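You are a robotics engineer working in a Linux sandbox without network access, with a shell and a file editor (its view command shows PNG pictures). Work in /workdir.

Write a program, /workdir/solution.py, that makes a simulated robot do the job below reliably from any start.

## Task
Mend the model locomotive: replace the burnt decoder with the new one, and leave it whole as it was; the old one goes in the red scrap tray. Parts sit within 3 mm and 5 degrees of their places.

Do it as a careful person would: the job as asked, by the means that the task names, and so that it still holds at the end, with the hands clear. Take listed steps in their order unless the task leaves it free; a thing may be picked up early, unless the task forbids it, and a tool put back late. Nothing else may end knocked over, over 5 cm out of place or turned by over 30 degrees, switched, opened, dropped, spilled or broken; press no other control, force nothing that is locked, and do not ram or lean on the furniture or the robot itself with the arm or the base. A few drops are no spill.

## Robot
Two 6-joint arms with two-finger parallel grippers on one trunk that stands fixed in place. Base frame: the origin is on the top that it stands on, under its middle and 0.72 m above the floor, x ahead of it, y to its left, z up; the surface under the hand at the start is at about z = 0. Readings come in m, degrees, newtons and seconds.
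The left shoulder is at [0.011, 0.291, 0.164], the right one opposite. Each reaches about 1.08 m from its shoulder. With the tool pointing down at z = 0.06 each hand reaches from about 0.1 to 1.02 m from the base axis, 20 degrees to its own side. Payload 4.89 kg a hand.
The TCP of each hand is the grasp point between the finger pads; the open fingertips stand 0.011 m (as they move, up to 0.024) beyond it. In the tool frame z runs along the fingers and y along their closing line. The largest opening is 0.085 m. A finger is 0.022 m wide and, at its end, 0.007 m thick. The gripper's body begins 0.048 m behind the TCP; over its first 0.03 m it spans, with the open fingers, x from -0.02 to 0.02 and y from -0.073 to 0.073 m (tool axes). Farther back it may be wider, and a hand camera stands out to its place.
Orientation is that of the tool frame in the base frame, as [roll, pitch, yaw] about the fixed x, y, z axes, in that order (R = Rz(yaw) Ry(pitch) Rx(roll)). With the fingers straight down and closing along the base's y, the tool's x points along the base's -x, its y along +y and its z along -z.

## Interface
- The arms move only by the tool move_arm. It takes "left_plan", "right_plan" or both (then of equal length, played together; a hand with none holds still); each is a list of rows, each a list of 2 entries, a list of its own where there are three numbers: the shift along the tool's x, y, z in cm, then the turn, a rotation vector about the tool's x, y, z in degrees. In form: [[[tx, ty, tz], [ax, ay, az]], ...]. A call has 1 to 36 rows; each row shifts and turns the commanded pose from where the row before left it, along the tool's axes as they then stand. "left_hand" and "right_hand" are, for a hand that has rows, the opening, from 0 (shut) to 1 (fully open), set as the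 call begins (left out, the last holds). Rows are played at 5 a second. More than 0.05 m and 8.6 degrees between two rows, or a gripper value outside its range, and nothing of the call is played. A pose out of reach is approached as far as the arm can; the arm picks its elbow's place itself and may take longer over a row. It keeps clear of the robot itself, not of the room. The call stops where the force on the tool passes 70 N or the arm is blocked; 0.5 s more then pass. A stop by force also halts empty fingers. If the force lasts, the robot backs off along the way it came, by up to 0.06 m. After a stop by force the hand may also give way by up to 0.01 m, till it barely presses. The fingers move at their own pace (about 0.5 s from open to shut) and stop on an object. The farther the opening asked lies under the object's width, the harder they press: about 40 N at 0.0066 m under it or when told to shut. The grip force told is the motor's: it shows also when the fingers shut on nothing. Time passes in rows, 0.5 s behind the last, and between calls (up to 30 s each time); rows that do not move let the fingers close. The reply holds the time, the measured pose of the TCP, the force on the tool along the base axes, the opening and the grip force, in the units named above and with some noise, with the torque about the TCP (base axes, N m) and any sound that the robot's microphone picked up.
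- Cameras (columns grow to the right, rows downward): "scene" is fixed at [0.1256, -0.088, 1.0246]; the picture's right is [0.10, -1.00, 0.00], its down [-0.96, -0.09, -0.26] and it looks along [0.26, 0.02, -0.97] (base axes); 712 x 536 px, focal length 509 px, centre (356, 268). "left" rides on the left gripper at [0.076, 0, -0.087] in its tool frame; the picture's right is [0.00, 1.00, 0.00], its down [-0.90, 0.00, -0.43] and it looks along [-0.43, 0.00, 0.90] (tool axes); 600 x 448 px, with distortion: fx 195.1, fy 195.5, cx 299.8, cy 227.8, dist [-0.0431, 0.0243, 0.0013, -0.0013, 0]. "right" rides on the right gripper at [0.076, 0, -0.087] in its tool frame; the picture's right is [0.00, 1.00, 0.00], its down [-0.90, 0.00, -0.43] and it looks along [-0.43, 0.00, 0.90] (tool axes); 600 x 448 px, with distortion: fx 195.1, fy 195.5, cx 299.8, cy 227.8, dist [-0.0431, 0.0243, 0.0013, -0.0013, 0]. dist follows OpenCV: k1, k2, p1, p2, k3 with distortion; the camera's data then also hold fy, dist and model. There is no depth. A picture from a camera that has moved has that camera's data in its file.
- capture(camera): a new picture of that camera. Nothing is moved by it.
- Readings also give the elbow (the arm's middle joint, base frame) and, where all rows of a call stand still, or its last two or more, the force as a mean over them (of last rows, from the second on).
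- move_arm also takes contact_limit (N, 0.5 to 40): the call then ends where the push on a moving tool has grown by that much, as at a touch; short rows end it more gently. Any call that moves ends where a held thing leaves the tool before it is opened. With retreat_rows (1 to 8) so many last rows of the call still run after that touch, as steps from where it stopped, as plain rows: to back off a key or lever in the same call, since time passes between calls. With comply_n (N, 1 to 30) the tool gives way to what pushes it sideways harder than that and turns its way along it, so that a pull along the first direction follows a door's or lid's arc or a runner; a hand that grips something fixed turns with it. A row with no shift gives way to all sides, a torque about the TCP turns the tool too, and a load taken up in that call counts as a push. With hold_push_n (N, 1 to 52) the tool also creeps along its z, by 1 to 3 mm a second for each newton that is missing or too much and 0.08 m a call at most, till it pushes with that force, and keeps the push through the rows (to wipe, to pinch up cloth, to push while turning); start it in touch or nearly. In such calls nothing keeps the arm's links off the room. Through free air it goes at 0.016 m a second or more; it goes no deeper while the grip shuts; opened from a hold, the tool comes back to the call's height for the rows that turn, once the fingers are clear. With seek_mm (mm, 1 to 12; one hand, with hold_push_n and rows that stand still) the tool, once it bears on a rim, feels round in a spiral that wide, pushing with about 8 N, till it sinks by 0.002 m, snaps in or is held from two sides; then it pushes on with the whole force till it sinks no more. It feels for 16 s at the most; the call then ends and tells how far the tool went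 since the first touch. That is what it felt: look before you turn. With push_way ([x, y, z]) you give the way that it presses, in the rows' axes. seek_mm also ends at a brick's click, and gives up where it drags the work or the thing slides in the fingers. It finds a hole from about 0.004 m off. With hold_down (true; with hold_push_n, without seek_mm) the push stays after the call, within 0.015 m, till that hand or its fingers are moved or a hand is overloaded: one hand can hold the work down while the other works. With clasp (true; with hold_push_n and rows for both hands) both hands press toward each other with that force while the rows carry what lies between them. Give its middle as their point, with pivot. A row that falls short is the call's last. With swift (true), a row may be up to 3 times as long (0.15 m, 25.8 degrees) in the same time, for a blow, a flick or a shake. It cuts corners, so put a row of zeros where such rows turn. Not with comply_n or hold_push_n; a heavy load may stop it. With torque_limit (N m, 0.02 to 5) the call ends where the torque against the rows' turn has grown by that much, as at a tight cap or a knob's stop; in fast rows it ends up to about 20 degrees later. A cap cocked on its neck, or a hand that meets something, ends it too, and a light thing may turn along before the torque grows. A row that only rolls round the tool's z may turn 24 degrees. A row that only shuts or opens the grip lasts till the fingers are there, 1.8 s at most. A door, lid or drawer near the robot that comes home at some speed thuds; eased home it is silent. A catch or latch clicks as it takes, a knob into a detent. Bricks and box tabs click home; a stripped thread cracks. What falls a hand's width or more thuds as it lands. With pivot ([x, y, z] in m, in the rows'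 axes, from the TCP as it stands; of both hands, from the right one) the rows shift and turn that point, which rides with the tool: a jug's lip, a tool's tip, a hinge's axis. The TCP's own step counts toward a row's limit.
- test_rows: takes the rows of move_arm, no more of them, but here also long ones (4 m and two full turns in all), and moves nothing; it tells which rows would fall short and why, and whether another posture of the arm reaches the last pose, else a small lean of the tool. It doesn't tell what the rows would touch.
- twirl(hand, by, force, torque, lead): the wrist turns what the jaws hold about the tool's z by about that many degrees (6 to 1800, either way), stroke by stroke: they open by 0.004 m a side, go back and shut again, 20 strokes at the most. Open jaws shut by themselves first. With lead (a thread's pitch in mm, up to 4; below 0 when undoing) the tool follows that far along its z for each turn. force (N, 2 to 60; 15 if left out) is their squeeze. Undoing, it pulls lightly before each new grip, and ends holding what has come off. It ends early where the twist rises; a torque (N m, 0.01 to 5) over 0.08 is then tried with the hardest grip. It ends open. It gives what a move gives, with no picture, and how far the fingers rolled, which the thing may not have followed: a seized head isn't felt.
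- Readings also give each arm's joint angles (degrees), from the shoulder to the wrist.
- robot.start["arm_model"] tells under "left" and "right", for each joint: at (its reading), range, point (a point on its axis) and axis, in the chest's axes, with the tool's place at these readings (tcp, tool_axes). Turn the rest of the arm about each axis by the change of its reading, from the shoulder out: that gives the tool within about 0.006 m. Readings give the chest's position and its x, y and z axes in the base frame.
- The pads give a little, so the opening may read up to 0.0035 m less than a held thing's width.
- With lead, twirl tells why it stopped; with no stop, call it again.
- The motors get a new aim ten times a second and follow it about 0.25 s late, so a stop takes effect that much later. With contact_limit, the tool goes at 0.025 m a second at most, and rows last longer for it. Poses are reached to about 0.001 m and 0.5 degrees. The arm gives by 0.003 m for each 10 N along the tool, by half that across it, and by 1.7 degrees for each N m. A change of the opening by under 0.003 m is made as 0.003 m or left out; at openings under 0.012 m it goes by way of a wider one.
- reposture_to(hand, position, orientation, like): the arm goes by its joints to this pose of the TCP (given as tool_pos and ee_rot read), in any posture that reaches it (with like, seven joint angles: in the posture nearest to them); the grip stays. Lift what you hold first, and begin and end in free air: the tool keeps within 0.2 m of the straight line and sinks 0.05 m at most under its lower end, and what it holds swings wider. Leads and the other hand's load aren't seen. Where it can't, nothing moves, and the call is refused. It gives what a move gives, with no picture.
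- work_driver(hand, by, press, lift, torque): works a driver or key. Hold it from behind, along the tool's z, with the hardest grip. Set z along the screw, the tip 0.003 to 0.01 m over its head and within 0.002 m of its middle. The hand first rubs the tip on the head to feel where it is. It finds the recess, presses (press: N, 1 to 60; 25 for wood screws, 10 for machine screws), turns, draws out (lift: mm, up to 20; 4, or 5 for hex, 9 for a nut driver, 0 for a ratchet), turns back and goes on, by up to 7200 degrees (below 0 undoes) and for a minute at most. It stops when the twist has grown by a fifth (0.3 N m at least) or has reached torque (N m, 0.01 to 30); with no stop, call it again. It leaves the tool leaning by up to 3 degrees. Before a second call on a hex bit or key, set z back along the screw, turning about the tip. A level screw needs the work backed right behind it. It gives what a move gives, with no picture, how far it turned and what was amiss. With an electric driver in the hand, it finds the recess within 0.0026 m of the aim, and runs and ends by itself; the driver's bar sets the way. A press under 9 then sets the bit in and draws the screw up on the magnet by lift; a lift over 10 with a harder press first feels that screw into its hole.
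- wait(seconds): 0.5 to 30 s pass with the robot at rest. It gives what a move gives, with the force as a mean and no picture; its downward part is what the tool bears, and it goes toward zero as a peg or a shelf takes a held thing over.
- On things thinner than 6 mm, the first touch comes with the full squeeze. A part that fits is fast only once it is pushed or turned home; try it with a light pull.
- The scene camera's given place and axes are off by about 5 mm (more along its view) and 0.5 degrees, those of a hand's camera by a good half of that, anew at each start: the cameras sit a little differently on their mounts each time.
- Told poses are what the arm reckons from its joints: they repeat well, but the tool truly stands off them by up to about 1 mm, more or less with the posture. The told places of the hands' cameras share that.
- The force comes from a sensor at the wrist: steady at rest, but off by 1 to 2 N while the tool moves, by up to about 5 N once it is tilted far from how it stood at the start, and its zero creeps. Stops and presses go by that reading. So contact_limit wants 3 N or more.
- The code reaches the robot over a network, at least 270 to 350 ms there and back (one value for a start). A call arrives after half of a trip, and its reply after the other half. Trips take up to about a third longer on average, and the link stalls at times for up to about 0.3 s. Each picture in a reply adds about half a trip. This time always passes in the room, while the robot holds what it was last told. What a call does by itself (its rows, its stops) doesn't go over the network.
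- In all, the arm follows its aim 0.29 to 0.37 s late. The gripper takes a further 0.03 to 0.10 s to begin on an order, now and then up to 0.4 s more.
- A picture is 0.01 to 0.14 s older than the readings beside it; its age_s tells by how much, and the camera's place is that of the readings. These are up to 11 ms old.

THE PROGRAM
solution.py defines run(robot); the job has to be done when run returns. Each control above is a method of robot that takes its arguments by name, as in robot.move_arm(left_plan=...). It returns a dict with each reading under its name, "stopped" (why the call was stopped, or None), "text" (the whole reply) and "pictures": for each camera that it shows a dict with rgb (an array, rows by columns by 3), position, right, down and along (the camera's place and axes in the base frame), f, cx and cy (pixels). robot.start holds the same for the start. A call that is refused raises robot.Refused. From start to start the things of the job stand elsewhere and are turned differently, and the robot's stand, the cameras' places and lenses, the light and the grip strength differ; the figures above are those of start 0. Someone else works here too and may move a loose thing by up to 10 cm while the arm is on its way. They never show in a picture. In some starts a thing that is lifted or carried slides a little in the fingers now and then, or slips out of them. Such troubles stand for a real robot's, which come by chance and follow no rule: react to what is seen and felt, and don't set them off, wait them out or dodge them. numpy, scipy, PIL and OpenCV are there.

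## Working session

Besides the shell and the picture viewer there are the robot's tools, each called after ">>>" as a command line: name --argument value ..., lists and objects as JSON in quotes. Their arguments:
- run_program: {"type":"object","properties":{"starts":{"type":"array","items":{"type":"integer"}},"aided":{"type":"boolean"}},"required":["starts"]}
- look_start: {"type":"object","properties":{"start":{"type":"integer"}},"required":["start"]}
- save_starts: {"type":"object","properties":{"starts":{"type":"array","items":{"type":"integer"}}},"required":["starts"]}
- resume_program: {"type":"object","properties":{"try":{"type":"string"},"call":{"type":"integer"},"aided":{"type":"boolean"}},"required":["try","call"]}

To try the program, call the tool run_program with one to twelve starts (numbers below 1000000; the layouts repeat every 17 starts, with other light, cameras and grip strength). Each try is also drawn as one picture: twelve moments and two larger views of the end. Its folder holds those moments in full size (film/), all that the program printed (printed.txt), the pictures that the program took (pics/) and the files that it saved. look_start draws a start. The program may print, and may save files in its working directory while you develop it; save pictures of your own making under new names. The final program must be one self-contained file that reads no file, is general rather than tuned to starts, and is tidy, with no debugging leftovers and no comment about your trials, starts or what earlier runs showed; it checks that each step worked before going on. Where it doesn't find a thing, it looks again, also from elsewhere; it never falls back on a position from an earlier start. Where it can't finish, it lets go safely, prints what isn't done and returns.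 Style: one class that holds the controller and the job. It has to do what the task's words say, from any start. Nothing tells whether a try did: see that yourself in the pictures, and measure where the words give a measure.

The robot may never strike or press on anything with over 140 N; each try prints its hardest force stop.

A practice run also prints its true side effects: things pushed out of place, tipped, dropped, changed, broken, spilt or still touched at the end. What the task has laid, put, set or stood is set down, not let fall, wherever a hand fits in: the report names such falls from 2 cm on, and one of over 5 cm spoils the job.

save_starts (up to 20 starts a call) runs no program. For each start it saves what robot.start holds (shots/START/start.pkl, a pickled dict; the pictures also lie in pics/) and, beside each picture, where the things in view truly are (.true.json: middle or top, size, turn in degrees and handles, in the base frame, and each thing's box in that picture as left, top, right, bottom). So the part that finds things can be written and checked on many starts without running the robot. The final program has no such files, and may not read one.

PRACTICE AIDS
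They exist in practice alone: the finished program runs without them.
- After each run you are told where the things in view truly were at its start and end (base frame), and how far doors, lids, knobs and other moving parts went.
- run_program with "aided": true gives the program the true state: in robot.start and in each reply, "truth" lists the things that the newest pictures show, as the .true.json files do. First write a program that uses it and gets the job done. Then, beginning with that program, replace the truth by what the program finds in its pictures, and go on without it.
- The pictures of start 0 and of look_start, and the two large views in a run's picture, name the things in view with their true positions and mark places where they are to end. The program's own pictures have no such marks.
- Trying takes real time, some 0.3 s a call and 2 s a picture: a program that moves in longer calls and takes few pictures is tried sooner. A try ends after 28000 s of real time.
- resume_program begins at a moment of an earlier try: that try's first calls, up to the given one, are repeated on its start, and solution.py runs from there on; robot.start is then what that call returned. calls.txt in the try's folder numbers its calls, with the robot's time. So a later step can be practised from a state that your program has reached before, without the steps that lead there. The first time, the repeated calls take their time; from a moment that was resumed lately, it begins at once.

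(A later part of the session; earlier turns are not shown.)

```bash
cd /workdir && cat src/2_vision.py
```

```text
    # Pictures

    def snapshot(self):
        """A picture from the hand's camera, with its colours sorted and its geometry."""
        picture = self.robot.capture(camera="left")["pictures"]["left"]
        pad, tip = self.width() / 2 / MM, reach_of_tips(self.width()) / MM
        finger = [(-12.5, 12.5, pad - 0.5, pad + 16, tip - 40, tip + 1.5), (-21, 21, pad - 2, 85, -140, tip - 22)]
        mirrored = [(x0, x1, -y1, -y0, z0, z1) for x0, x1, y0, y1, z0, z1 in finger]
        screens = [(self.tool(), boxes(*finger, *mirrored, (-40, 40, -60, 60, -140, -62)))]
        lens = np.array([[picture["f"], 0, picture["cx"]], [0, picture.get("fy", picture["f"]), picture["cy"]], [0, 0, 1]])
        return SimpleNamespace(rgb=picture["rgb"].astype(np.float32), colours=sort_colours(picture["rgb"]), told=self.camera_pose(picture),
                               lens=lens, bend=np.array(picture.get("dist", np.zeros(5)), float), gripper=screens, tool=self.tool(),
                               load=self.held and (self.held, self.tool() @ self.in_hand))

    @staticmethod
    def camera_pose(picture):
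        axes = np.array([picture["right"], picture["down"], picture["along"]]).T
        return frame(picture["position"], Rotation.from_matrix(axes).as_matrix())

    def eye(self, view):
        return view.told @ self.mount

    def pixels(self, view, points, eye=None):
        local = carried(inverse(self.eye(view) if eye is None else eye), points)
        x, y = np.moveaxis(local[..., :2] / np.maximum(local[..., 2:], MM), -1, 0)
        k1, k2, p1, p2, _ = view.bend
        r2 = x * x + y * y
        swell = 1 + k1 * r2 + k2 * r2 * r2
        bent = np.stack([x * swell + 2 * p1 * x * y + p2 * (r2 + 2 * x * x),
                         y * swell + 2 * p2 * x * y + p1 * (r2 + 2 * y * y)], -1)
        return bent * view.lens.diagonal()[:2] + view.lens[:2, 2]

    def rays(self, view, pixels):
        flat = cv2.undistortPoints(np.asarray(pixels, float).reshape(-1, 1, 2), view.lens, view.bend)[:, 0]
        directions = np.c_[flat, np.ones(len(flat))] @ self.eye(view)[:3, :3].T
        return directions / np.linalg.norm(directions, axis=1, keepdims=True)

    def on_level(self, view, pixels, height):
        """Where the rays through the pixels meet a level plane."""
        origin, rays = self.eye(view)[:3, 3], self.rays(view, pixels)
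        return origin + rays * (height - origin[2]) / np.minimum(rays[:, 2:], -0.05)

    @staticmethod
    def unhidden(origin, points, screens):
        """Which points none of the screens, each a pose and its boxes, hides from the origin."""
        seen = np.ones(len(points), bool)
        for pose, parts in screens:
            start = carried(inverse(pose), origin)
            seen &= cast(parts, start, carried(inverse(pose), points) - start).min(0, initial=1) > 0.985
        return seen

    def screens(self, view, name):
        """All that may hide the named thing in a picture."""
        load = [(view.load[1], MODELS[view.load[0]].boxes)] if view.load and view.load[0] != name else []
        return view.gripper + load + self.solids([name])

    # Finding things by their colours

    def blobs(self, name, view):
        """Middles of the patches of a thing's main colour that no other known thing explains, the largest first."""
        colour = MODELS[name].colours[0]
        mask = cv2.morphologyEx(np.uint8(view.colours[colour] > 0), cv2.MORPH_OPEN, np.ones((2, 2)))
        if not len(rows):
            return []
        origin, ground = self.eye(view)[:3, 3], self.on_level(view, np.c_[columns, rows], 0)
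        alike = [(pose, self.shape(other).boxes[[c == colour or other == "leaflet" for c in self.shape(other).colours]])
                 for other, pose in [*self.poses.items(), *filter(None, [view.load])] if other != name]
        alike = [(pose, parts + [[-4 * MM], [4 * MM]]) for pose, parts in alike]
        keep = self.unhidden(origin, ground, view.gripper + alike + list(self.fixtures.values()))
        mask[rows, columns] = keep & (ground[:, 0] > -0.03) & (np.abs(ground[:, 1]) < 0.7)
        _, labels = cv2.connectedComponents(cv2.dilate(mask, np.ones((5, 5))))
        size = np.prod(np.diff(MODELS[name].boxes[0], axis=0)[0, :2])
        found = []
        for label in range(1, labels.max() + 1):
            spots = np.argwhere((labels == label) & (mask > 0))[:, ::-1]
            area = len(spots) * (origin[2] / view.lens[0, 0]) ** 2
            if 0.12 * size < area < 15 * size:
                found.append((len(spots), spots.mean(0)))
        return [middle for _, middle in sorted(found, key=lambda blob: -blob[0])]

    def samples(self, name, view, middle, radius, count):
        """Rays round a point, through pixels where nothing else hides the named thing, and the colours seen there."""
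        origin = self.eye(view)[:3, 3]
        ball = middle + radius * np.array(list(product((-1, 0, 1), repeat=3))) / 1.2
        spots, limit = self.pixels(view, ball), np.array(view.rgb.shape[1::-1]) - 1
        low, high = spots.min(0).clip(0, limit), spots.max(0).clip(0, limit)
        stride = max(1.0, np.sqrt(np.prod(high - low) / count))
        spots = np.mgrid[low[0]:high[0] + 0.5:stride, low[1]:high[1] + 0.5:stride].reshape(2, -1).T.astype(int)
        rays = self.rays(view, spots)
        depth = np.minimum(np.linalg.norm(middle - origin), origin[2] / np.maximum(-rays[:, 2:], 0.05))
        keep = self.unhidden(origin, origin + rays * (depth - 0.012), self.screens(view, name))
        return origin, rays[keep], {colour: votes[spots[keep, 1], spots[keep, 0]] for colour, votes in view.colours.items()}

    @staticmethod
    def agreement(shape, poses, sample):
        """For each pose: the votes of the sampled pixels for it less those against it, and all votes cast."""
        origin, rays, seen = sample
        starts = np.einsum("nji,nj->ni", poses[:, :3, :3], origin - poses[:, :3, 3])
        reaches = cast(shape.boxes, starts[:, None], rays @ poses[:, :3, :3])
        votes = np.array([seen[colour] for colour in shape.colours])[reaches.argmin(0), np.arange(len(rays))]
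        votes *= np.isfinite(reaches.min(0))
        return votes.sum(1), np.abs(votes).sum(1)

    def match(self, shape, seeds, samples, spread):
        """The pose that fits the colours best, found by varying the best seeds less and less."""
        poses, random = np.array(seeds), np.random.default_rng(0)
        for scale in (1, 0.7, 0.5, 0.35, 0.2, 0.1, 0):
            scores = sum(self.agreement(shape, poses, sample)[0] for sample in samples)
            best = poses[np.argsort(-scores)[:int(4 + 16 * scale)]]
            changes = random.normal(size=(len(best), 12, 6)) * spread * scale
            poses = np.array([*best, *[nudged(pose, change) for pose, some in zip(best, changes) for change in some]])
        return best[0]

    def likeness(self, name, pose, view, enough=20):
        """From 1, where a picture shows the thing just at that pose, down to -1; nearer to 0 the less is in sight."""
        shape = self.shape(name)
        sample = self.samples(name, view, pose[:3, 3], np.linalg.norm(shape.boxes, axis=2).max(), 2500)
        score, covered = self.agreement(shape, pose[None], sample)
        return score[0] / max(covered[0], enough)

    # Measuring things by their edges

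    def outline(self, name, pose, view, reach):
        """Seeks a thing's edges within reach (pixels) of where the pose puts them.

        Returns rows of: model point (3), the edge's normal in the picture (2), its place along that normal, a weight.
        """
        shape, eye = self.shape(name), self.eye(view)[:3, 3]
        origin, found = carried(inverse(pose), eye), [np.zeros((0, 7))]
        for index, ((colour, rounding, _), box) in enumerate(zip(shape.parts, shape.boxes)):
            is_flat = box[1, 2] - box[0, 2] < MM
            if rounding is None or (is_flat and origin[2] - box[1, 2] < 0.25 * np.linalg.norm(origin - box.mean(0))):
                continue
            points, outward, along = self.silhouette(box, rounding * MM, origin, view.lens[0, 0])
            pixel = np.linalg.norm(points - origin, axis=1, keepdims=True) / view.lens[0, 0]
            screens = [(pose, np.delete(shape.boxes, index, 0)), *self.screens(view, name)]
            spots = self.pixels(view, carried(pose, points))
            seen = np.all((spots > reach + 4) & (spots < np.array(view.rgb.shape[1::-1]) - reach - 5), 1)
            for side in (-1.5, 1.5):
                seen &= self.unhidden(eye, carried(pose, points + side * pixel * outward), screens)
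            if seen.any():
                points, spots = points[seen], spots[seen]
                tangents = self.pixels(view, carried(pose, points + along[seen] * MM)) - spots
                normals = tangents[:, ::-1] * [1, -1] / np.linalg.norm(tangents, axis=1, keepdims=True)
                away = self.pixels(view, carried(pose, points + outward[seen] * MM)) - spots
                normals *= np.sign(np.sum(normals * away, 1, keepdims=True))
                offsets, weights = self.steepest_fall(view.rgb @ np.float32(TINTS[colour]), spots, normals, reach)
                weights /= 1 + (0.3 * rounding * MM / pixel[seen, 0]) ** 2
                found.append(np.c_[points, normals, np.sum(spots * normals, 1) + offsets, weights])
        return np.vstack(found)

    @staticmethod
    def silhouette(box, rounding, origin, focal):
        """Points on the outline of a rounded box seen from the origin, with their outward and along-edge directions."""
        core = box + [[rounding], [-rounding]]
        facing, rows = np.array([origin < core[0], origin > core[1]]), [np.zeros((0, 9))]
        for (a, b, c), side_b, side_c in product(((0, 1, 2), (1, 2, 0), (2, 0, 1)), (0, 1), (0, 1)):
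            ends = core.copy()
            ends[:, b], ends[:, c] = core[side_b, b], core[side_c, c]
            sight = (ends - origin) / np.linalg.norm(ends - origin, axis=1, keepdims=True)
            length = focal * np.linalg.norm(sight[1] - sight[0])
            if facing[side_b, b] != facing[side_c, c] and length > 6:
                line = ends[0] + np.linspace(2.2 / length, 1 - 2.2 / length, int(min(length / 2, 40)))[:, None] * (ends[1] - ends[0])
                normal = np.cross(np.eye(3)[a], line[0] - origin)
                normal *= np.sign(normal @ (line[0] - box.mean(0))) / np.linalg.norm(normal)
                rows.append(np.c_[line + rounding * normal, np.tile(np.r_[normal, np.eye(3)[a]], (len(line), 1))])
        return np.hsplit(np.vstack(rows), 3)

    @staticmethod
    def steepest_fall(image, spots, normals, reach):
        """How far along each normal the image falls most steeply, and a weight for how clearly."""
        steps, rows = np.arange(-reach - 2, reach + 2.01, 0.25), np.arange(len(spots))
        grid, tangents = spots[:, None] + steps[:, None] * normals[:, None], normals[:, None, ::-1] * [1, -1]
        profile = np.mean([cv2.remap(image, np.float32(grid + k * tangents), None, cv2.INTER_CUBIC) for k in (-0.8, 0, 0.8)], 0)
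        fall = -4 * ndimage.gaussian_filter1d(profile, 2.4, axis=1, order=1, mode="nearest")
        is_peak = (fall[:, 1:-1] >= fall[:, :-2]) & (fall[:, 1:-1] >= fall[:, 2:])
        peak = 1 + np.argmax(is_peak * fall[:, 1:-1] * np.exp(-0.5 * (steps[1:-1] / (reach + 1)) ** 2), 1)
        left, top, right = (fall[rows, peak + k] for k in (-1, 0, 1))
        offsets = steps[peak] + 0.125 * ((left - right) / np.minimum(left - 2 * top + right, -1e-6)).clip(-1, 1)
        return offsets, ((top - 4) / 10).clip(0, 1) * (np.abs(offsets) < reach)

    def fit(self, name, pose, views, spread, axes=np.eye(3), mount_spread=np.zeros(6), reach=5):
        """Refines a pose, and the camera's mount if it has a spread, by the thing's edges.

        Returns the pose and the share of the edges that it meets in the picture where that is least.
        """
        spreads, mount, change = np.r_[spread, mount_spread], self.mount, np.zeros(12)

        def placed(change):
            return nudged(pose, (change * spreads)[:6], axes), nudged(mount, (change * spreads)[6:])

        def misses(change):
            thing, camera = placed(change)
            return np.concatenate([np.sum(self.pixels(view, carried(thing, rows[:, :3]), view.told @ camera) * rows[:, 3:5], 1)
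                                   - rows[:, 5] for view, rows in zip(views, edges)])

        for reach in np.geomspace(reach, 1.5, 5):
            edges = [self.outline(name, placed(change)[0], view, reach) for view in views]
            trust = np.concatenate([rows[:, 6] for rows in edges])
            slopes = np.array([(misses(change + 0.01 * unit) - misses(change)) / 0.01 for unit in np.eye(12)])
            for _ in range(4):
                miss = misses(change)
                weighted = slopes * trust / (1 + (5 * miss / reach) ** 2)
                change -= np.linalg.solve(weighted @ slopes.T + np.eye(12), weighted @ miss + change)
            self.mount = placed(change)[1]
        met = np.split((np.abs(misses(change)) < 0.8) & (trust > 0.05), np.cumsum([len(rows) for rows in edges])[:-1])
        return placed(change)[0], min(some.sum() / max(len(some), 10) for some in met)

    # Recognising things

    def recognise(self, name, views):
        """Finds a thing in the pictures, as near to its last known place as it can. Returns whether it did."""
        shape, known, is_loose = self.shape(name), self.poses.get(name), name in SEATS
        radius = 1.3 * np.linalg.norm(shape.boxes[..., :2], axis=2).max()
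        turns = [turned(Z * yaw) for yaw in range(0, 360, 10)]
        for place in self.likely_places(name, views)[:4]:
            samples = [self.samples(name, view, place, radius, 600 if is_loose else 1200) for view in views]
            if is_loose:
                seeds = [frame(place, axes) for axes in [*turns, *Rotation.random(600, 0).as_matrix()]]
                pose = self.match(shape, seeds, samples, np.r_[[130 * radius] * 3, LOOSE[3:]])
                pose = self.which_way_up(name, pose, views)
            else:
                seeds = [frame(place * [1, 1, 0], axes) @ frame(X * radius * shift)
                         for axes in turns for shift in (0, 0.2, 0.4)]
                pose = self.match(shape, seeds + [known] * (known is not None), samples, STANDING)
            if name in TWINS:
                own, twin = (sum(self.agreement(MODELS[which], np.array([pose, pose @ HALF_TURN]), sample)[0]
                                 for sample in samples).max() for which in (name, TWINS[name]))
                if twin > 1.2 * own:
                    continue
            if min(self.likeness(name, pose, view) for view in views) > (0.25 if name in ("tray", "holder") else 0.4):
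                is_reversed = known is not None and pose[:3, 0] @ known[:3, 0] < 0
                self.poses[name] = pose @ HALF_TURN if is_reversed and name not in ("chassis", "old decoder") else pose
                return True
        return False

    def likely_places(self, name, views):
        """Where the patches of a thing's colour lie, those nearest to its last known place first."""
        leads = [(view, self.rays(view, spots)) for view in views if (spots := self.blobs(name, view))]

        def at_height(height):
            return [origin + ray * (height - origin[2]) / ray[2]
                    for view, rays in leads for ray in rays for origin in [self.eye(view)[:3, 3]]]

        places = at_height(0.08 if name == "chassis" else 0.015)
        if name in SEATS:
            places += [place for place in at_height(0.07) if np.linalg.norm(place - self.seat("hood")[:3, 3]) < 0.09]
        if name in self.poses:
            known = self.poses[name][:3, 3] + Z * 0.08 * (name == "chassis")
            places = sorted([known, *places], key=lambda place: np.linalg.norm(place - known))
        if name in SEATS:
            places = [self.triangulate(leads, place) for place in places]
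        return [place for k, place in enumerate(places) if all(np.linalg.norm(place - other) > 0.015 for other in places[:k])]

    def which_way_up(self, name, pose, views):
        """A part looks much alike when rolled by quarter turns, so each is fitted and the likest is taken."""
        known = self.poses.get(name, np.eye(4))
        guesses = [pose @ frame(axes=turned(X * roll)) for roll in (0, 90, 180, 270)]
        guesses += [frame(pose[:3, 3], turned(Z * heading(pose)))] + [known] * int(apart(pose, known)[0] < 0.03)

        def merit(pose):
            distance, angle = apart(pose, known)
            is_unmoved = distance < 4 * MM and angle < 10
            return np.mean([self.likeness(name, pose, view) for view in views]) + 0.04 * pose[2, 2] + 0.03 * is_unmoved

        return max((self.fit(name, guess, views, LOOSE)[0] for guess in guesses), key=merit)

    def triangulate(self, leads, place):
        """The point where the rays to one patch cross, starting from a guess."""
        for _ in range(2):
            normal, right = 1e-3 * np.eye(3), 1e-3 * place
            for view, rays in leads:
                origin = self.eye(view)[:3, 3]
                across = min((np.eye(3) - np.outer(ray, ray) for ray in rays), key=lambda m: np.linalg.norm(m @ (place - origin)))
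                if np.linalg.norm(across @ (place - origin)) < 0.07:
                    normal, right = normal + across, right + across @ origin
            place = np.linalg.solve(normal, right)
        return place

    def find_wall_and_leaflet(self, view):
        """The wall stands where the mat ends; the leaflet's foot is a white strip with mat before and beside it."""
        mat = cv2.morphologyEx(np.uint8(view.colours["green"] > 0), cv2.MORPH_OPEN, np.ones((7, 7)))
        wall = np.percentile(self.on_level(view, np.argwhere(mat)[::7, ::-1], 0)[:, 0], 99.8)
        self.fixtures["wall"] = frame(X * wall), boxes((0, 500, -1000, 1000, 0, 1000))
        sample = self.samples("leaflet", view, np.array([wall - 0.2, 0, 0]), 0.33, 12000)
        seeds = [frame((wall - back, y, 0), turned(Z * yaw))
                 for back, y, yaw in product(np.arange(0.18, 0.33, 0.02), np.arange(-0.3, 0.31, 0.05), (-20, -10, 0, 10, 20))]
        pose = self.match(LEAFLET_FOOT, seeds, [sample], np.array([10, 25, 0, 0, 0, 4]))
        score, covered = self.agreement(LEAFLET_FOOT, pose[None], sample)
        if score[0] > 0.4 * max(covered[0], 50):
            self.poses["leaflet"] = pose

    def read_label(self, views):
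        """Turns the new decoder's pose so that its label reads along x. Returns how clear the reading was."""
        name, ink, verdict = "new decoder", lettering("DECODER"), 0
        grid = np.stack([*np.meshgrid(np.linspace(-11, 11, 89), np.linspace(4, -4, 33)), np.full((33, 89), 6)], -1) * MM
        for view in views:
            origin = carried(inverse(self.poses[name]), self.eye(view)[:3, 3])
            if origin[2] > 0.6 * np.linalg.norm(origin):
                pose, _ = self.fit(name, self.poses[name], [view], np.ones(6), reach=2)
                spots = np.float32(self.pixels(view, carried(pose, grid)))
                label = cv2.remap(view.rgb.mean(2), spots, None, cv2.INTER_CUBIC)
                verdict -= np.sum(label * ink) / (label[8:-8, 6:-6].std() * 36 + 1)
        if verdict < 0:
            self.poses[name] = self.poses[name] @ HALF_TURN
        return abs(verdict)

    # Looking

    def glance(self, besides=None):
        """Takes a picture, and follows up the things in it that no longer stand where they were."""
        view = self.snapshot()
        for name in set(self.poses) - {"leaflet", besides}:
            if self.likeness(name, self.poses[name], view, 150) < -0.3:
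                self.recognise(name, [view])
        return view

    def look_at(self, point, distance, name=None, earlier=()):
        """Takes a picture of a point from a clear place unlike those of the earlier pictures, if there is one."""
        hand, solids, screens = self.hand_and_load(self.width()), self.solids(), self.solids([name])
        aim = np.array([-0.05 if self.held == "hood" else -0.28, 0, 1])
        former = [self.rays(view, self.pixels(view, point))[0] for view in earlier]
        options, yaw_now = [], self.left_arm(self.tool()[None])[2]
        for far, yaw, lean in product((1, 1.25, 1.6), range(0, 360, 15), (-10, 5, 25)):
            axes = pointing_down(facing(self.tool()) + yaw, lean)
            sight = axes @ aim / np.linalg.norm(aim)
            if all(sight @ other < 0.96 for other in former):
                novelty = min([abs(wrapped(facing(axes) - facing(view.tool))) for view in earlier] + [90])
                options.append((4 * far + lean / 40 - novelty / 50, frame(point - sight * distance * far - axes @ self.camera, axes)))
        costs, tools = map(np.array, zip(*options))
        costs += np.abs(self.left_arm(tools)[2] - yaw_now) / 200
        costs[~self.fits(tools, hand, 0.02, solids)] = np.inf
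        in_sight = (tools[k] for k in np.argsort(costs) if costs[k] < np.inf
                    and self.unhidden(carried(tools[k], self.camera), point[None], screens)[0])
        for tool in islice(in_sight, 5):
            if poses := self.route(tool):
                self.go(poses)
                return self.glance(name)
        return None

    def survey(self):
        """Looks over the whole mat from above."""
        for place, lean in (((0.29, -0.03, 0.36), -5), ((0.25, -0.18, 0.34), 5), ((0.27, 0.1, 0.36), -5)):
            self.travel(frame(place, pointing_down(0, lean)))
            view = self.glance()
            if "leaflet" not in self.poses:
                self.find_wall_and_leaflet(view)
            wanted = [name for name in ("chassis", "tray", "holder") if name not in self.poses]
            if all([self.recognise(name, [view]) for name in wanted]) and "leaflet" in self.poses:
                return

    def search(self, name):
        """Looks for a thing, first at likely places and then all over the mat."""
        likely = [self.poses[other][:2, 3] for other in (name, "holder", "chassis", "tray") if other in self.poses]
        for x, y in likely + list(product((0.2, 0.38, 0.56), (-0.4, -0.2, 0, 0.2))):
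            for z in (0.015, 0.05, 0.12):
                if view := self.look_at(np.array([x, y, z]), 0.23 - z / 2, name):
                    if self.recognise(name, [view]):
                        return
                    break
        raise Trouble(f"the {name} was not found")

    def examine(self, name, count):
        """Measures a thing from so many sides and returns the pictures. Follows it or searches if it has moved."""
        views, distance = [], {"chassis": 0.18, "tray": 0.2, "hood": 0.16}.get(name, 0.125)
        for _ in range(count + 4):
            if name not in self.poses:
                self.search(name)
            middle = self.poses[name][:3, 3] + Z * {"chassis": 0.07, "tray": 0.02}.get(name, 0)
            view = self.look_at(middle, distance, name, views)
            if view and self.recognise(name, views + [view]):
                views.append(view)
            elif view and views and self.recognise(name, [view]):
                views = [view]
            else:
                views = []
                self.search(name)
            if len(views) == count:
                if name in SEATS:
                    self.measure_neighbours(name, views)
                return views
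        raise Trouble(f"the {name} could not be measured")

    def measure_neighbours(self, name, views):
        """Refines the places of the things that stand near a loose part, as the fingers must pass between them."""
        for other in {"chassis", "tray", "holder"} & set(self.poses):
            pose = self.poses[other]
            seen = [view for view in views if self.likeness(other, pose, view, 400) > 0.3]
            if seen and apart(pose, self.poses[name])[0] < 0.15:
                if other == "tray":
                    samples = [self.samples(other, view, pose[:3, 3], 0.09, 3000) for view in seen]
                    self.poses[other] = self.match(MODELS[other], [pose], samples, STANDING / 3)
                else:
                    self.poses[other], _ = self.fit(other, pose, seen, STANDING / 3, reach=7)

    def confirm(self, name, view):
        """Makes sure by a picture that a thing is still where it was measured, and refines its place."""
        pose = self.poses[name]
        if self.likeness(name, pose, view) > 0.2:
            if name == "tray":
                return
            refined, share = self.fit(name, pose, [view], STANDING * [0.3, 0.3, 0, 0, 0, 0.2])
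            if share > 0.4:
                self.poses[name] = refined
                return
        raise Trouble(f"the {name} is no longer where it was")

    def check_load(self, view):
        """Measures how the held thing sits in the fingers; it may have slid."""
        name, tool = self.held, self.tool()
        pose = tool @ self.in_hand
        sample = self.samples(name, view, pose[:3, 3], 1.5 * np.linalg.norm(MODELS[name].boxes, axis=2).max(), 1500)
        slid = np.array([raised(pose, -drop) for drop in np.arange(0, 0.025, MM)])
        guess = slid[np.argmax(self.agreement(MODELS[name], slid, sample)[0])]
        pose, share = self.fit(name, guess, [view], IN_HAND, tool[:3, :3], reach=4)
        if share > 0.4:
            self.in_hand = inverse(tool) @ pose
        return share > 0.4

    def calibrate(self):
        """Finds how the camera sits on its mount, from pictures all round the locomotive."""
        for _ in range(3):
            views = self.examine("chassis", 4)
            for reach in (10, 3):
                self.poses["chassis"], share = self.fit("chassis", self.poses["chassis"], views, STANDING,
                                                        mount_spread=MOUNT, reach=reach)
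            if share > 0.55:
                return
            self.mount = np.eye(4)
        raise Trouble("the camera could not be calibrated")
```

```bash
cd /workdir && cat src/3_job.py
```

```text
    # Choosing grips and places

    @staticmethod
    def grips(name, pose):
        """Ways to hold a part that lies so: the tool's pose in the part's frame, the width held, and a cost."""
        half, deepest = MODELS[name].boxes[0, 1], 13 * MM if name == "hood" else 8.5 * MM
        body = np.array(list(product(*np.linspace(-half, half, 9).T)))
        closings = [(Z * 0, 0), (Z * 180, 0), (Z * 90, 0.3), (-Z * 90, 0.3), (X * 90, 1), (-X * 90, 1)]
        for (turn, drawback), lean in product(closings, range(-180, 180, 10)):
            axes = turned(turn) @ pointing_down(0, lean)
            width, slant = 2 * half @ np.abs(axes[:, 1]), 180 - tilt(pose[:3, :3] @ axes)
            if width > 0.07 or slant > 62 or abs(pose[2, :3] @ axes[:, 1]) > 0.3:
                continue
            across, _, along = (body @ axes).T
            for aside, depth in product(np.array([0, 0.5, -0.5, 1, -1]) * across.max(), np.arange(deepest, along.min(), -deepest / 4)):
                pinched = (np.abs(across - aside) < 0.011) & (along < depth) & (along > depth - 0.037)
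                if pinched.mean() > (0.06 if name == "hood" else 0.25) and depth - along[pinched].min() > 7 * MM:
                    cost = drawback + (deepest - depth) / deepest + 2 * abs(aside) / across.max() + (slant / 40) ** 2
                    yield SimpleNamespace(pose=frame(axes @ [aside, 0, depth - reach_of_tips(width)], axes), width=width, cost=cost)

    @staticmethod
    def is_seating_grip(grip_pose):
        """Whether a part is held straight from above, with the camera on the side of the cab."""
        return apart(grip_pose, frame(axes=pointing_down(0)))[1] < 9 and abs(grip_pose[0, 3]) < 4.5 * MM

    def places_on_mat(self, name, near):
        """Poses, with their costs, for a part on free mat near a point: upright, or else as a step toward that."""
        room = np.linalg.norm(MODELS[name].boxes[0, 1]) + (0.03 if name == "hood" else 0.05)
        grid = np.array(list(product(np.arange(0.14, 0.55, 0.02), np.arange(-0.3, 0.27, 0.02))))
        spheres = np.array([[[x, y, 0.01, room], [x, y, 0.2, 0.13]] for x, y in grid])
        spare = [[*pose[:3, 3], 0.06] for other, pose in self.poses.items() if "decoder" in other and other != name]
        grid = grid[gap(spheres, self.solids([name]), np.vstack([self.idle_arm, *spare])) > 0]
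        posts = np.array([self.column("left")[0, :2], self.column("right")[0, :2], (0, 0)])
        cramp = np.maximum([0.38, 0.25, 0.27] - cdist(grid, posts), 0).sum(1)
        spots = []
        for spot in grid[np.argsort(np.linalg.norm(grid - near[:2], axis=1) + 3 * cramp)]:
            if len(spots) < 5 and all(np.linalg.norm(spot - other) > 0.06 for other in spots):
                spots.append(spot)
        now = tilt(self.tool() @ self.in_hand if self.held == name else self.pose_of(name))
        axis, rolls = (Y, (0, 90, -90)) if name == "hood" else (X, (0, 43, -43, 90, -90))
        rests = [(resting(name, frame(axes=turned(axis * roll))), abs(roll) / 10) for roll in rolls if abs(roll) < now + 20]
        return [(frame((*spot, 0), turned(Z * yaw)) @ rest, cost + rank / 2)
                for (rank, spot), yaw, (rest, cost) in product(enumerate(spots), range(0, 360, 20), rests)]

    def places_in_tray(self):
        tray = self.poses["tray"]
        return [(resting("old decoder", tray @ frame(X * shift, turned(Z * yaw) @ turned(axis * roll)), 4 * MM),
                 abs(shift) * 40 + abs(roll) / 30)
                for shift, yaw, (axis, roll) in product((0, 0.02, -0.02), range(0, 360, 30),
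                                                        [(Y, 0), (Y, 15), (Y, 30), (X, 90), (X, -90), (X, 180)])]

    def rank_places(self, name, grip_pose, width, places, start):
        """Those places (pose, cost) where the hand can let go of a part held so, the handiest from a start first."""
        if not places:
            return []
        hand, solids = np.vstack([self.hand_spheres(width + 0.012), self.hand_spheres(width)]), self.solids([name])
        poses, costs = map(np.array, zip(*places))
        tools = poses @ grip_pose
        yaws = self.left_arm(np.array([start, *tools]))[2]
        costs = costs + (np.degrees(np.arccos(-tools[:, 2, 2].clip(-1, 1))) / 40) ** 2 + np.abs(yaws[1:] - yaws[0]) / 120
        kept = np.flatnonzero((tools[:, 2, 2] < -0.4) & (np.abs(tools[:, 2, 1]) < 0.3) & (lowest(moved(tools, hand)) > 0.5 * MM))
        for up in (0, HOVER):
            kept = kept[self.fits(raised(tools[kept], up), hand, 1.5 * MM, solids)] if len(kept) else kept
        return [places[k][:1] + (costs[k],) for k in kept[np.argsort(costs[kept])]]

    def best_grip(self, name, places=None):
        """The handiest grip that can take a part where it lies and bring it to one of the places, or onto its seat."""
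        pose, others, options = self.pose_of(name), self.solids([name]), []
        for grip in sorted(self.grips(name, pose), key=lambda grip: grip.cost):
            if len(options) > 20 and grip.cost > sorted(option.cost for option in options)[20]:
                break
            if places is None and not self.is_seating_grip(grip.pose):
                continue
            tools = np.array([raised(pose @ grip.pose, up) for up in (0, 0.012, HOVER)])
            for squeeze, play, margin in ((0, 0.012, 2.5 * MM), (1, 0.008, 1.5 * MM), (3, 0.005, 0.5 * MM)):
                opened = self.hand_spheres(grip.width + play)
                if (self.hand_room(tools[0], opened, [(pose, MODELS[name].boxes)]) > 0
                        and self.fits(tools, np.vstack([opened, self.hand_spheres(grip.width)]), margin, others).all()):
                    onward = [(None, 0)] if places is None else self.rank_places(name, grip.pose, grip.width, places, tools[0])
                    if onward:
                        grip.opening, grip.cost = grip.width + play, grip.cost + squeeze + onward[0][1]
                        options.append(grip)
                    break
        options.sort(key=lambda grip: grip.cost)
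        return next((grip for grip in options[:30] if self.can_reach(pose @ grip.pose)), None)

    # Handling parts

    def pick(self, name, grip):
        """Takes a part and lifts it clear."""
        if grip is None:
            raise Trouble(f"the fingers find no room round the {name}")
        holder = "chassis" if name in self.fitted else name
        if grip.opening < self.width():
            self.grip(grip.opening)
        self.travel(raised(self.pose_of(name) @ grip.pose, HOVER))
        if grip.opening > self.width() + MM:
            self.grip(grip.opening)
        self.confirm(holder, self.glance(holder))
        target = self.pose_of(name) @ grip.pose
        over = raised(target, HOVER - 5 * MM)
        self.go(between(self.tool(), over, 4 * MM) + between(over, target, 4 * MM), contact_limit=5)
        self.settle(target)
        if self.likeness(holder, self.poses[holder], self.snapshot()) < -0.1:
            raise Trouble(f"the {holder} is no longer where it was")
        start, weight = self.tool(), self.state["left_ft_force"][2]
        self.grip(0)
        if abs(self.width() - grip.width) > 4 * MM:
            self.grip(grip.opening)
            raise Trouble(f"the fingers did not shut on the {name}")
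        self.held, self.held_width, self.in_hand = name, self.width(), inverse(start) @ self.pose_of(name)
        self.fitted = [part for part in self.fitted if part != name]
        self.poses.pop(name, None)
        self.slide(raised(start, 0.012), 2 * MM)
        if weight - self.state["left_ft_force"][2] > 10:
            self.slide(start, 2 * MM)
            self.let_go()
            raise Trouble(f"the {name} did not come free")
        self.slide(raised(start, HOVER), 0.008)

    def let_go(self):
        name, self.held = self.held, None
        self.poses[name] = self.tool() @ self.in_hand
        self.grip(self.held_width + 0.012)
        self.slide(raised(self.tool(), HOVER), 0.008)

    def set_down(self, places, into=None):
        """Sets the held part down at one of the places, and lets go once it is felt to rest."""
        name = self.held
        self.check_load(self.glance(name))
        ranked = self.rank_places(name, inverse(self.in_hand), self.held_width, places, self.tool())
        place = next((pose for pose, _ in ranked[:30] if self.can_reach(pose @ inverse(self.in_hand))), None)
        if place is None:
            raise Trouble(f"there is no room to set the {name} down")
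        self.travel(raised(place @ inverse(self.in_hand), HOVER))
        view = self.glance(into)
        if into:
            self.confirm(into, view)
        self.check_load(view)
        if self.feel_down(place @ inverse(self.in_hand), 0.015) > 7 * MM:
            raise Trouble(f"something is in the way of the {name}")
        self.let_go()

    def fetch_upright(self, name):
        """Takes a loose part in the seating grip, setting it upright on the mat first where that is needed."""
        for _ in range(6):
            if not self.held:
                views = self.examine(name, 2 if name == "hood" else 3)
                is_known = name == "hood" or self.read_label(views) > 0.2 or tilt(self.poses[name]) < 10
                self.pick(name, is_known and self.best_grip(name)
                          or self.best_grip(name, self.places_on_mat(name, self.poses[name][:3, 3])))
            if self.is_seating_grip(inverse(self.in_hand)):
                return
            self.set_down(self.places_on_mat(name, self.tool()[:3, 3]))
        raise Trouble(f"the {name} could not be taken the right way up")

    def press_home(self, name, clear, ahead):
        """Brings the held part over its seat, lowers it by touch and presses till its catch snaps.

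        It is measured at the height clear over the seat, and comes down from there so far ahead of the cab.
        """
        def aim(height, forward=0):
            return self.seat(name) @ frame((forward, 0, height)) @ inverse(self.in_hand)

        self.check_load(self.glance(name))
        self.travel(aim(clear, ahead))
        for _ in range(3):
            view = self.glance("chassis")
            self.check_load(view)
            self.confirm("chassis", view)
            self.settle(aim(clear, ahead))
            self.slide(aim(0.012, ahead), 4 * MM, contact_limit=5)
            self.check_load(self.snapshot())
            self.settle(aim(0.01))
            self.latched = False
            on_rim = self.feel_down(aim(0), 4 * MM) > 3.5 * MM
            for force in (26, 36):
                if not self.latched:
                    self.play([self.tool()] * 8, hold_push_n=force, **(dict(seek_mm=3) if on_rim else {}))
            if self.latched:
                self.let_go()
                return
            self.slide(raised(self.tool(), 0.016), 3 * MM)
            self.slide(aim(clear, ahead), 0.008)
        self.set_down(self.places_on_mat(name, self.tool()[:3, 3]))
        raise Trouble(f"the {name} did not snap home")

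    def check_seated(self, name):
        """Makes sure by pictures that a part sits true on its seat."""
        self.examine(name, 2)
        distance, angle = apart(self.poses[name], self.seat(name))
        if not self.latched or distance > 2.8 * MM or angle > 5:
            raise Trouble(f"the {name} does not sit true")
        self.fitted.append(name)
        del self.poses[name]

    def is_scrapped(self):
        """Looks whether the old decoder lies in the tray."""
        if not self.recognise("tray", self.examine("old decoder", 2)):
            self.examine("tray", 1)
        x, y, z = np.abs(carried(inverse(self.poses["tray"]), self.poses["old decoder"][:3, 3]))
        return x < 0.057 and y < 0.042 and z < 0.024

    # The job

    def prepare(self):
        if self.tool()[2, 3] < 0.36:
            self.slide(raised(self.tool(), 0.365 - self.tool()[2, 3]), 0.035)
        self.survey()
        self.calibrate()
        self.search("new decoder")

    def take_hood_off(self):
        if not self.held:
            self.examine("chassis" if "hood" in self.fitted else "hood", 1)
            self.pick("hood", self.best_grip("hood") or self.best_grip("hood", self.places_on_mat("hood", self.tool()[:3, 3])))
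        away = self.poses["chassis"][:3, 3] - self.poses["new decoder"][:3, 3]
        self.set_down(self.places_on_mat("hood", self.tool()[:3, 3] + 0.1 * away / np.linalg.norm(away)))
        self.examine("hood", 1)

    def scrap_old_decoder(self):
        name = "old decoder"
        if not self.held:
            if name not in self.fitted and self.is_scrapped():
                return
            self.examine(*(("chassis", 1) if name in self.fitted else (name, 3)))
            self.pick(name, self.best_grip(name) or self.best_grip(name, self.places_in_tray())
                      or self.best_grip(name, self.places_on_mat(name, self.poses[name][:3, 3])))
        self.examine("tray", 1)
        self.set_down(self.places_in_tray(), "tray")
        if not self.is_scrapped():
            raise Trouble("the old decoder is not in the tray")

    def fit_new_decoder(self):
        self.fetch_upright("new decoder")
        self.press_home("new decoder", 0.02, 0)
        self.check_seated("new decoder")

    def put_hood_on(self):
        self.fetch_upright("hood")
        self.press_home("hood", 0.075, 1.5 * MM)
        self.check_seated("hood")

    def back_off(self):
        self.play(between(self.tool(), raised(self.tool(), np.clip(0.36 - self.tool()[2, 3], 0, HOVER)), 0.008))

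    def attempt(self, step):
        """Does a step, starting it afresh from what is seen after each trouble. Returns the last trouble, or None."""
        trouble = None
        for _ in range(7):
            try:
                if trouble:
                    self.back_off()
                step()
                return None
            except (Trouble, self.robot.Refused) as error:
                trouble = error
        return trouble

    def withdraw(self):
        if self.held:
            self.set_down(self.places_on_mat(self.held, self.tool()[:3, 3]))
        self.travel(frame((0.29, -0.03, 0.36), pointing_down(0)))

    def run(self):
        steps = {"finding the things": self.prepare, "taking the hood off": self.take_hood_off,
                 "scrapping the old decoder": self.scrap_old_decoder, "fitting the new decoder": self.fit_new_decoder,
                 "putting the hood back": self.put_hood_on, "checking the scrap tray": self.scrap_old_decoder}
        self.park_idle_arm()
        for index, step in enumerate(steps.values()):
            if trouble := self.attempt(step):
                print(f"Stopped, as {trouble}. Not done: {', '.join(list(steps)[index:])}.")
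                break
        else:
            print("The new decoder is in, the hood is back on and the old decoder lies in the scrap tray.")
        self.attempt(self.withdraw)


def run(robot):
    Mender(robot).run()
```

```bash
cd /workdir && cat dev/build.py dev/logger.py dev/lg.sh dev/ed.py dev/off.py dev/pv.py /tmp/t4.py; ls runs; df -h /workdir /tmp; free -m
```

```text
import sys
R=lambda f:open('/workdir/'+f).read()
s=R('src/0_head.py')+'\n\nclass Mender:\n    """Holds the robot\'s controls, what is known of the things, and the steps of the job."""\n\n'+R('src/1_motion.py')+R('src/2_vision.py')+R('src/3_job.py')
if '-d' in sys.argv: s+=R('dev/logger.py')
for a in sys.argv[1:]:
    if a.endswith('.py'): s+='\n'+R(a)
compile(s,'solution.py','exec'); open('/workdir/solution.py','w').write(s); print(len(s.split('\n')),'lines')


# ---- development logger (not part of the final program)
np.set_printoptions(suppress=True)
import pickle, builtins, time, traceback, functools
def _log(*a): builtins.print(*a, file=open('log.txt', 'a'))
def _d(x):
    if isinstance(x, np.ndarray) and x.shape == (4, 4): return f"{(x[:3,3]/MM).round(1).tolist()}h{heading(x):.1f}t{tilt(x):.1f}"
    if isinstance(x, np.ndarray): return str(x.round(3).tolist()) if x.size < 8 else 'arr'
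    if isinstance(x, (float, np.floating)): return f"{x:.4g}"
    if isinstance(x, SimpleNamespace): return f"grip({_d(x.pose)} {turn_of(inverse(frame(axes=pointing_down(0)))@x.pose).round()} o{x.opening:.3f} c{x.cost:.2f})" if hasattr(x, 'cost') else f"v{getattr(x,'n','?')}"
    if isinstance(x, (list, tuple)): return '[' + ','.join(map(_d, x)) + ']' if len(x) < 6 else f'list{len(x)}'
    return str(x)
class _Rec:
    def __init__(s, r): s.r = r; s.start = r.start; s.Refused = r.Refused; s.log = []; s.truth = {}; s.state = r.start; s.job = None; s.calls = 0; s.take(r.start)
    def take(s, rep):
        t = rep.get('truth')
        for x in ((t['things'] if isinstance(t, dict) else t) if t else ()):
            o = s.truth.get(x['name'])
            if o and 'centre' in x and np.linalg.norm(np.subtract(o['centre'], x['centre'])) > 0.0025 and not (s.job and s.job.held): _log('      TRUTH moved', x['name'], o['centre'], o['yaw'], '->', x['centre'], x['yaw'], x['tilt'])
            s.truth[x['name']] = x
    def __getattr__(s, n):
        def f(**kw):
            s.calls += 1; rep = getattr(s.r, n)(**kw); s.take(rep)
            if 'left_tool_pos' in rep:
                s.state = rep
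                extra = [l[:260] for l in rep['text'].split('\n') if not l.startswith(('left', 'right', 'chest', 'time_s', 'truth', 'head'))]
                if extra or 'hold_push_n' in kw: _log(f'      #{s.calls}', rep['time_s'], {k: v for k, v in kw.items() if 'plan' not in k}, extra, rep['left_tool_pos'], rep['left_ft_force'], rep['left_gripper_width'])
            if n == 'capture':
                j = s.job; p = dict(rep['pictures'][kw['camera']]); p['rgb'] = cv2.imencode('.png', p['rgb'])[1]
                s.log.append(dict(pic=p, call=s.calls, read={k: v for k, v in s.state.items() if k not in ('pictures', 'arm_model', 'text', 'truth')}, truth=dict(s.truth),
                                  job=dict(poses=dict(j.poses), fitted=list(j.fitted), held=j.held, in_hand=j.in_hand, held_width=j.held_width, mount=j.mount, fixtures=dict(j.fixtures), idle_arm=j.idle_arm, camera=j.camera, chest=j.chest, arms=j.arms)))
            return rep
        return f
_depth = [0]
_TRUE = {'chassis': 'locomotive chassis', 'hood': 'engine hood', 'old decoder': 'burnt decoder', 'new decoder': 'new decoder', 'tray': 'red scrap tray', 'leaflet': 'locomotive leaflet'}
def _wrap(name, enter):
    f = getattr(Mender, name)
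    @functools.wraps(f)
    def g(self, *a, **k):
        pad = ' ' * _depth[0]; t0 = time.process_time(); args = ' '.join(map(_d, a))
        if enter: _log(f"{pad}{self.state['time_s']} #{self.robot.calls} > {name} {args}")
        _depth[0] += 1
        try: r = f(self, *a, **k)
        except Exception as e:
            if not getattr(e, 'told', 0): _log(f"{pad}!! {name} {args}: {type(e).__name__} {e}"); e.told = 1
            raise
        finally: _depth[0] -= 1
        x = ''; n = a[0] if a and isinstance(a[0], str) else self.held if name == 'check_load' else None
        if name in ('recognise', 'confirm') and n in self.poses: x = _d(self.poses[n])
        if name == 'check_load': x = f"{(self.in_hand[:3,3]/MM).round(2)} {turn_of(self.in_hand@frame(axes=pointing_down(0))).round(1)} world {_d(self.tool()@self.in_hand)}"
        if name == 'pick': x = f"{(self.in_hand[:3,3]/MM).round(2)}"
        if name == 'calibrate': x = str(np.r_[self.mount[:3, 3] / MM, turn_of(self.mount)].round(2)) + _d(self.poses['chassis'])
        if name == 'find_wall_and_leaflet': x = _d(self.fixtures['wall'][0]) + _d(self.poses.get('leaflet')); n = 'leaflet'
        if name == 'look_at': x = _d(self.tool())
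        if name == 'settle': x = f"{((self.tool()[:3,3]-a[0][:3,3])/MM).round(2)} {turn_of(self.tool()@inverse(a[0])).round(2)} #{self.robot.calls}"; args = ''
        if name == 'check_seated': x = str(self.robot.truth.get(_TRUE['chassis'])['centre']) if self.robot.truth else ''
        if name == 'park_idle_arm': x = _d(self.joints('right'))
        t = self.robot.truth.get(_TRUE.get(n))
        if x and t: x += f" TRUE {t['centre']} {t['yaw']} {t['tilt']}"
        if x or not enter: _log(f"{pad}{name} {args} = {_d(r)} {x} ({time.process_time()-t0:.1f}s)")
        return r
    setattr(Mender, name, g)
for _n in 'prepare take_hood_off scrap_old_decoder fit_new_decoder put_hood_on withdraw survey search examine calibrate pick set_down press_home check_seated let_go back_off'.split(): _wrap(_n, True)
for _n in 'settle recognise confirm check_load read_label best_grip feel_down find_wall_and_leaflet look_at park_idle_arm'.split(): _wrap(_n, False)
_snap = Mender.snapshot
def _snapshot(self):
    v = _snap(self); v.n = len(self.robot.log) - 1; return v
Mender.snapshot = _snapshot
def run(robot):
    r = _Rec(robot); r.job = j = Mender(r)
    try: j.run()
    except Exception: _log(traceback.format_exc()); raise
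    finally:
        _log('END', r.state['time_s'], 'calls', r.calls, 'pics', len(r.log), 'cpu', round(time.process_time())); pickle.dump(r.log, open('log.pkl', 'wb'))
#!/bin/bash
# condensed log: lg.sh rundir [first last]
grep -v 'look_at \[.*= v' /workdir/runs/$1/log.txt | sed -e 's/stopped in row \([0-9]*\) (left hand): the force on the tool changed by as much as was asked; the commanded pose now lies on the row.s line, as far along as the tool got/touch r\1/' -e 's/ (0\.[0-9]s)//' -e 's/, /,/g' -e 's/recognise/rec/' -e 's/ decoder//g' | cut -c1-200 | sed -n "${2:-1},${3:-400}p"
def sub(f, a, b):
    f='/workdir/src/'+{0:'0_head',1:'1_motion',2:'2_vision',3:'3_job'}[f]+'.py' if isinstance(f,int) else f
    s=open(f).read(); assert s.count(a)==1, (f, a[:80], s.count(a)); open(f,'w').write(s.replace(a,b))
def cut(f, a, b, new):
    f='/workdir/src/'+{0:'0_head',1:'1_motion',2:'2_vision',3:'3_job'}[f]+'.py'
    s=open(f).read(); assert s.count(a)==1,(a,s.count(a)); i=s.index(a); k=s.index(b,i+1) if b else len(s); open(f,'w').write(s[:i]+new+s[k:])
# offline harness: builds the class from src/ and feeds it logged pictures
import sys,glob,time,pickle; sys.path.insert(0,'/workdir/dev')
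from data import *
_R=lambda f:open('/workdir/'+f).read()
_src=_R('src/0_head.py')+'\n\nclass Mender:\n'+_R('src/1_motion.py')+_R('src/2_vision.py')+_R('src/3_job.py')
open('/tmp/_src.py','w').write(_src); exec(compile(_src,'/tmp/_src.py','exec'))
Job=Mender
class Fake:
    start=pickle.load(open('/workdir/shots/0/start.pkl','rb'))
    def test_rows(s,**k): return {'text':'every row is in reach'}
    def capture(s,camera):
        p=dict(s.e['pic'])
        if p['rgb'].ndim<3: p['rgb']=cv2.imdecode(p['rgb'],1)
        return {'pictures':{'left':p}}
def job(e=None):
    j=Mender(Fake())
    if e is not None:
        j.__dict__.update({k:(v.copy() if hasattr(v,'copy') else v) for k,v in e['job'].items()}); j.state=e['read']; j.idle_arm=j.right_arm()
    return j
def view(j,e):
    j.robot.e=e; j.state=e['read']; return j.snapshot()
def tp(t,z=None): return frame([t['centre'][0],t['centre'][1],t['centre'][2] if z is None else z],turned(Z*t['yaw']))
def desc(P): return 'None' if P is None else f"{(P[:3,3]/MM).round(1).tolist()} h{heading(P):.1f} t{tilt(P):.1f}"
def overlay(j,name,P,v,im=None,s=3,col=(255,255,0)):
    if im is None: im=cv2.resize(v.rgb.astype('u1'),None,fx=s,fy=s,interpolation=cv2.INTER_CUBIC)
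    for b in j.shape(name).boxes:
        for a in range(3):
            for c in product((0,1),repeat=3):
                if c[a]: continue
                p=np.array([b[c[k],k] for k in range(3)]); q=p.copy(); q[a]=b[1,a]
                u=(j.pixels(v,carried(P,np.linspace(p,q,6)))+0.5)*s-0.5
                cv2.polylines(im,[(u*16).clip(-1e6,1e6).astype(np.int32)],False,col,1,cv2.LINE_AA,4)
    return im
COL=dict(grey=(90,90,90),pale=(170,170,170),white=(255,255,255),dark=(0,0,0),green=(0,140,0),orange=(255,140,0),red=(255,0,0),yellow=(255,255,0),blue=(0,0,255),pink=(255,120,220))
def cmap(v):
    im=np.full(v.rgb.shape,(0,255,255),'u1')
    for k,c in COL.items(): im[v.colours[k]>0]=c
    return im
# pv.py rundir v1,v2,.. [name] [-c] : montage of logged pictures with the believed pose of a thing drawn
exec(open('/workdir/dev/off.py').read())
L=load('/workdir/runs/'+sys.argv[1]); name=sys.argv[3] if len(sys.argv)>3 and sys.argv[3][0]!='-' else None
ims=[]
for k in map(int,sys.argv[2].split(',')):
    e=L[k]; j=job(e); v=view(j,e); im=v.rgb.astype('u1')
    if name:
        P=j.tool()@j.in_hand if j.held==name else j.pose_of(name); c=j.pixels(v,P[:3,3]).astype(int); r=int(0.045/np.linalg.norm(P[:3,3]-v.told[:3,3])*195*(2 if name in('hood','chassis','tray') else 1))
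        cut=lambda a,s=1: cv2.resize(cv2.getRectSubPix(a,(2*r*s,2*r*s),(float(c[0]*s),float(c[1]*s))),(400,400),interpolation=cv2.INTER_CUBIC)
        ims.append(cut(im))
        if '-o' in sys.argv: ims.append(cut(overlay(j,name,P,v),3))
        if '-c' in sys.argv: ims.append(cut(cmap(v)))
    else:
        ims.append(im)
        if '-c' in sys.argv: ims.append(cmap(v))
mont(ims,'/tmp/a.png',4 if name else 3 if '-c' not in sys.argv else 2)
# replay recognise on logged pictures where the thing is the subject
exec(open('/workdir/dev/off.py').read())
import re as _re
TR={'hood': 'engine hood', 'old decoder': 'burnt decoder', 'new decoder': 'new decoder'}
for r in sys.argv[1:]:
    L=load('/workdir/runs/'+r); seen=set()
    for l in open('/workdir/runs/'+r+'/log.txt'):
        m=_re.match(r'( *)recognise (hood|old decoder|new decoder) \[(.*?)\] = (\w+)',l)
        if not m or (m[2],m[3]) in seen: continue
        seen.add((m[2],m[3])); ks=[int(x[1:]) for x in m[3].split(',')]
        if len(seen)>22: break
        j=job(L[ks[-1]]); vs=[]
        for k in ks:
            j.held=L[k]['job']['held']; vs.append(view(j,L[k]))
        n=m[2]; t=L[ks[-1]]['truth'].get(TR[n]); t0=time.time(); ok=j.recognise(n,vs); P=j.poses.get(n)
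        print(r[4:],n[:3],ks,m[4][0],ok,desc(P),t['centre'],t['yaw'],t['tilt'],[round(float(j.likeness(n,P,v)),2) for v in vs] if P is not None else '',f'{time.time()-t0:.1f}s')
002_start0
003_start0
004_start0
005_start0
006_start5
006_start8
007_start0
007_start12
007_start2
007_start5
008_start0
008_start11
008_start2
008_start3
008_start5
008_start7
008_start9
009_start0
009_start1
009_start7
009_start9
010_start10
010_start11
010_start12
010_start13
010_start14
010_start15
010_start2
010_start3
010_start4
010_start5
010_start6
010_start8
011_start5
Filesystem      Size  Used Avail Use% Mounted on
/dev/vda        252G  2.5G   79G   4% /
/dev/vda        252G  2.5G   79G   4% /
               total        used        free      shared  buff/cache   available
Mem:            3984         366        3417          13         433        3618
Swap:              0           0           0
```

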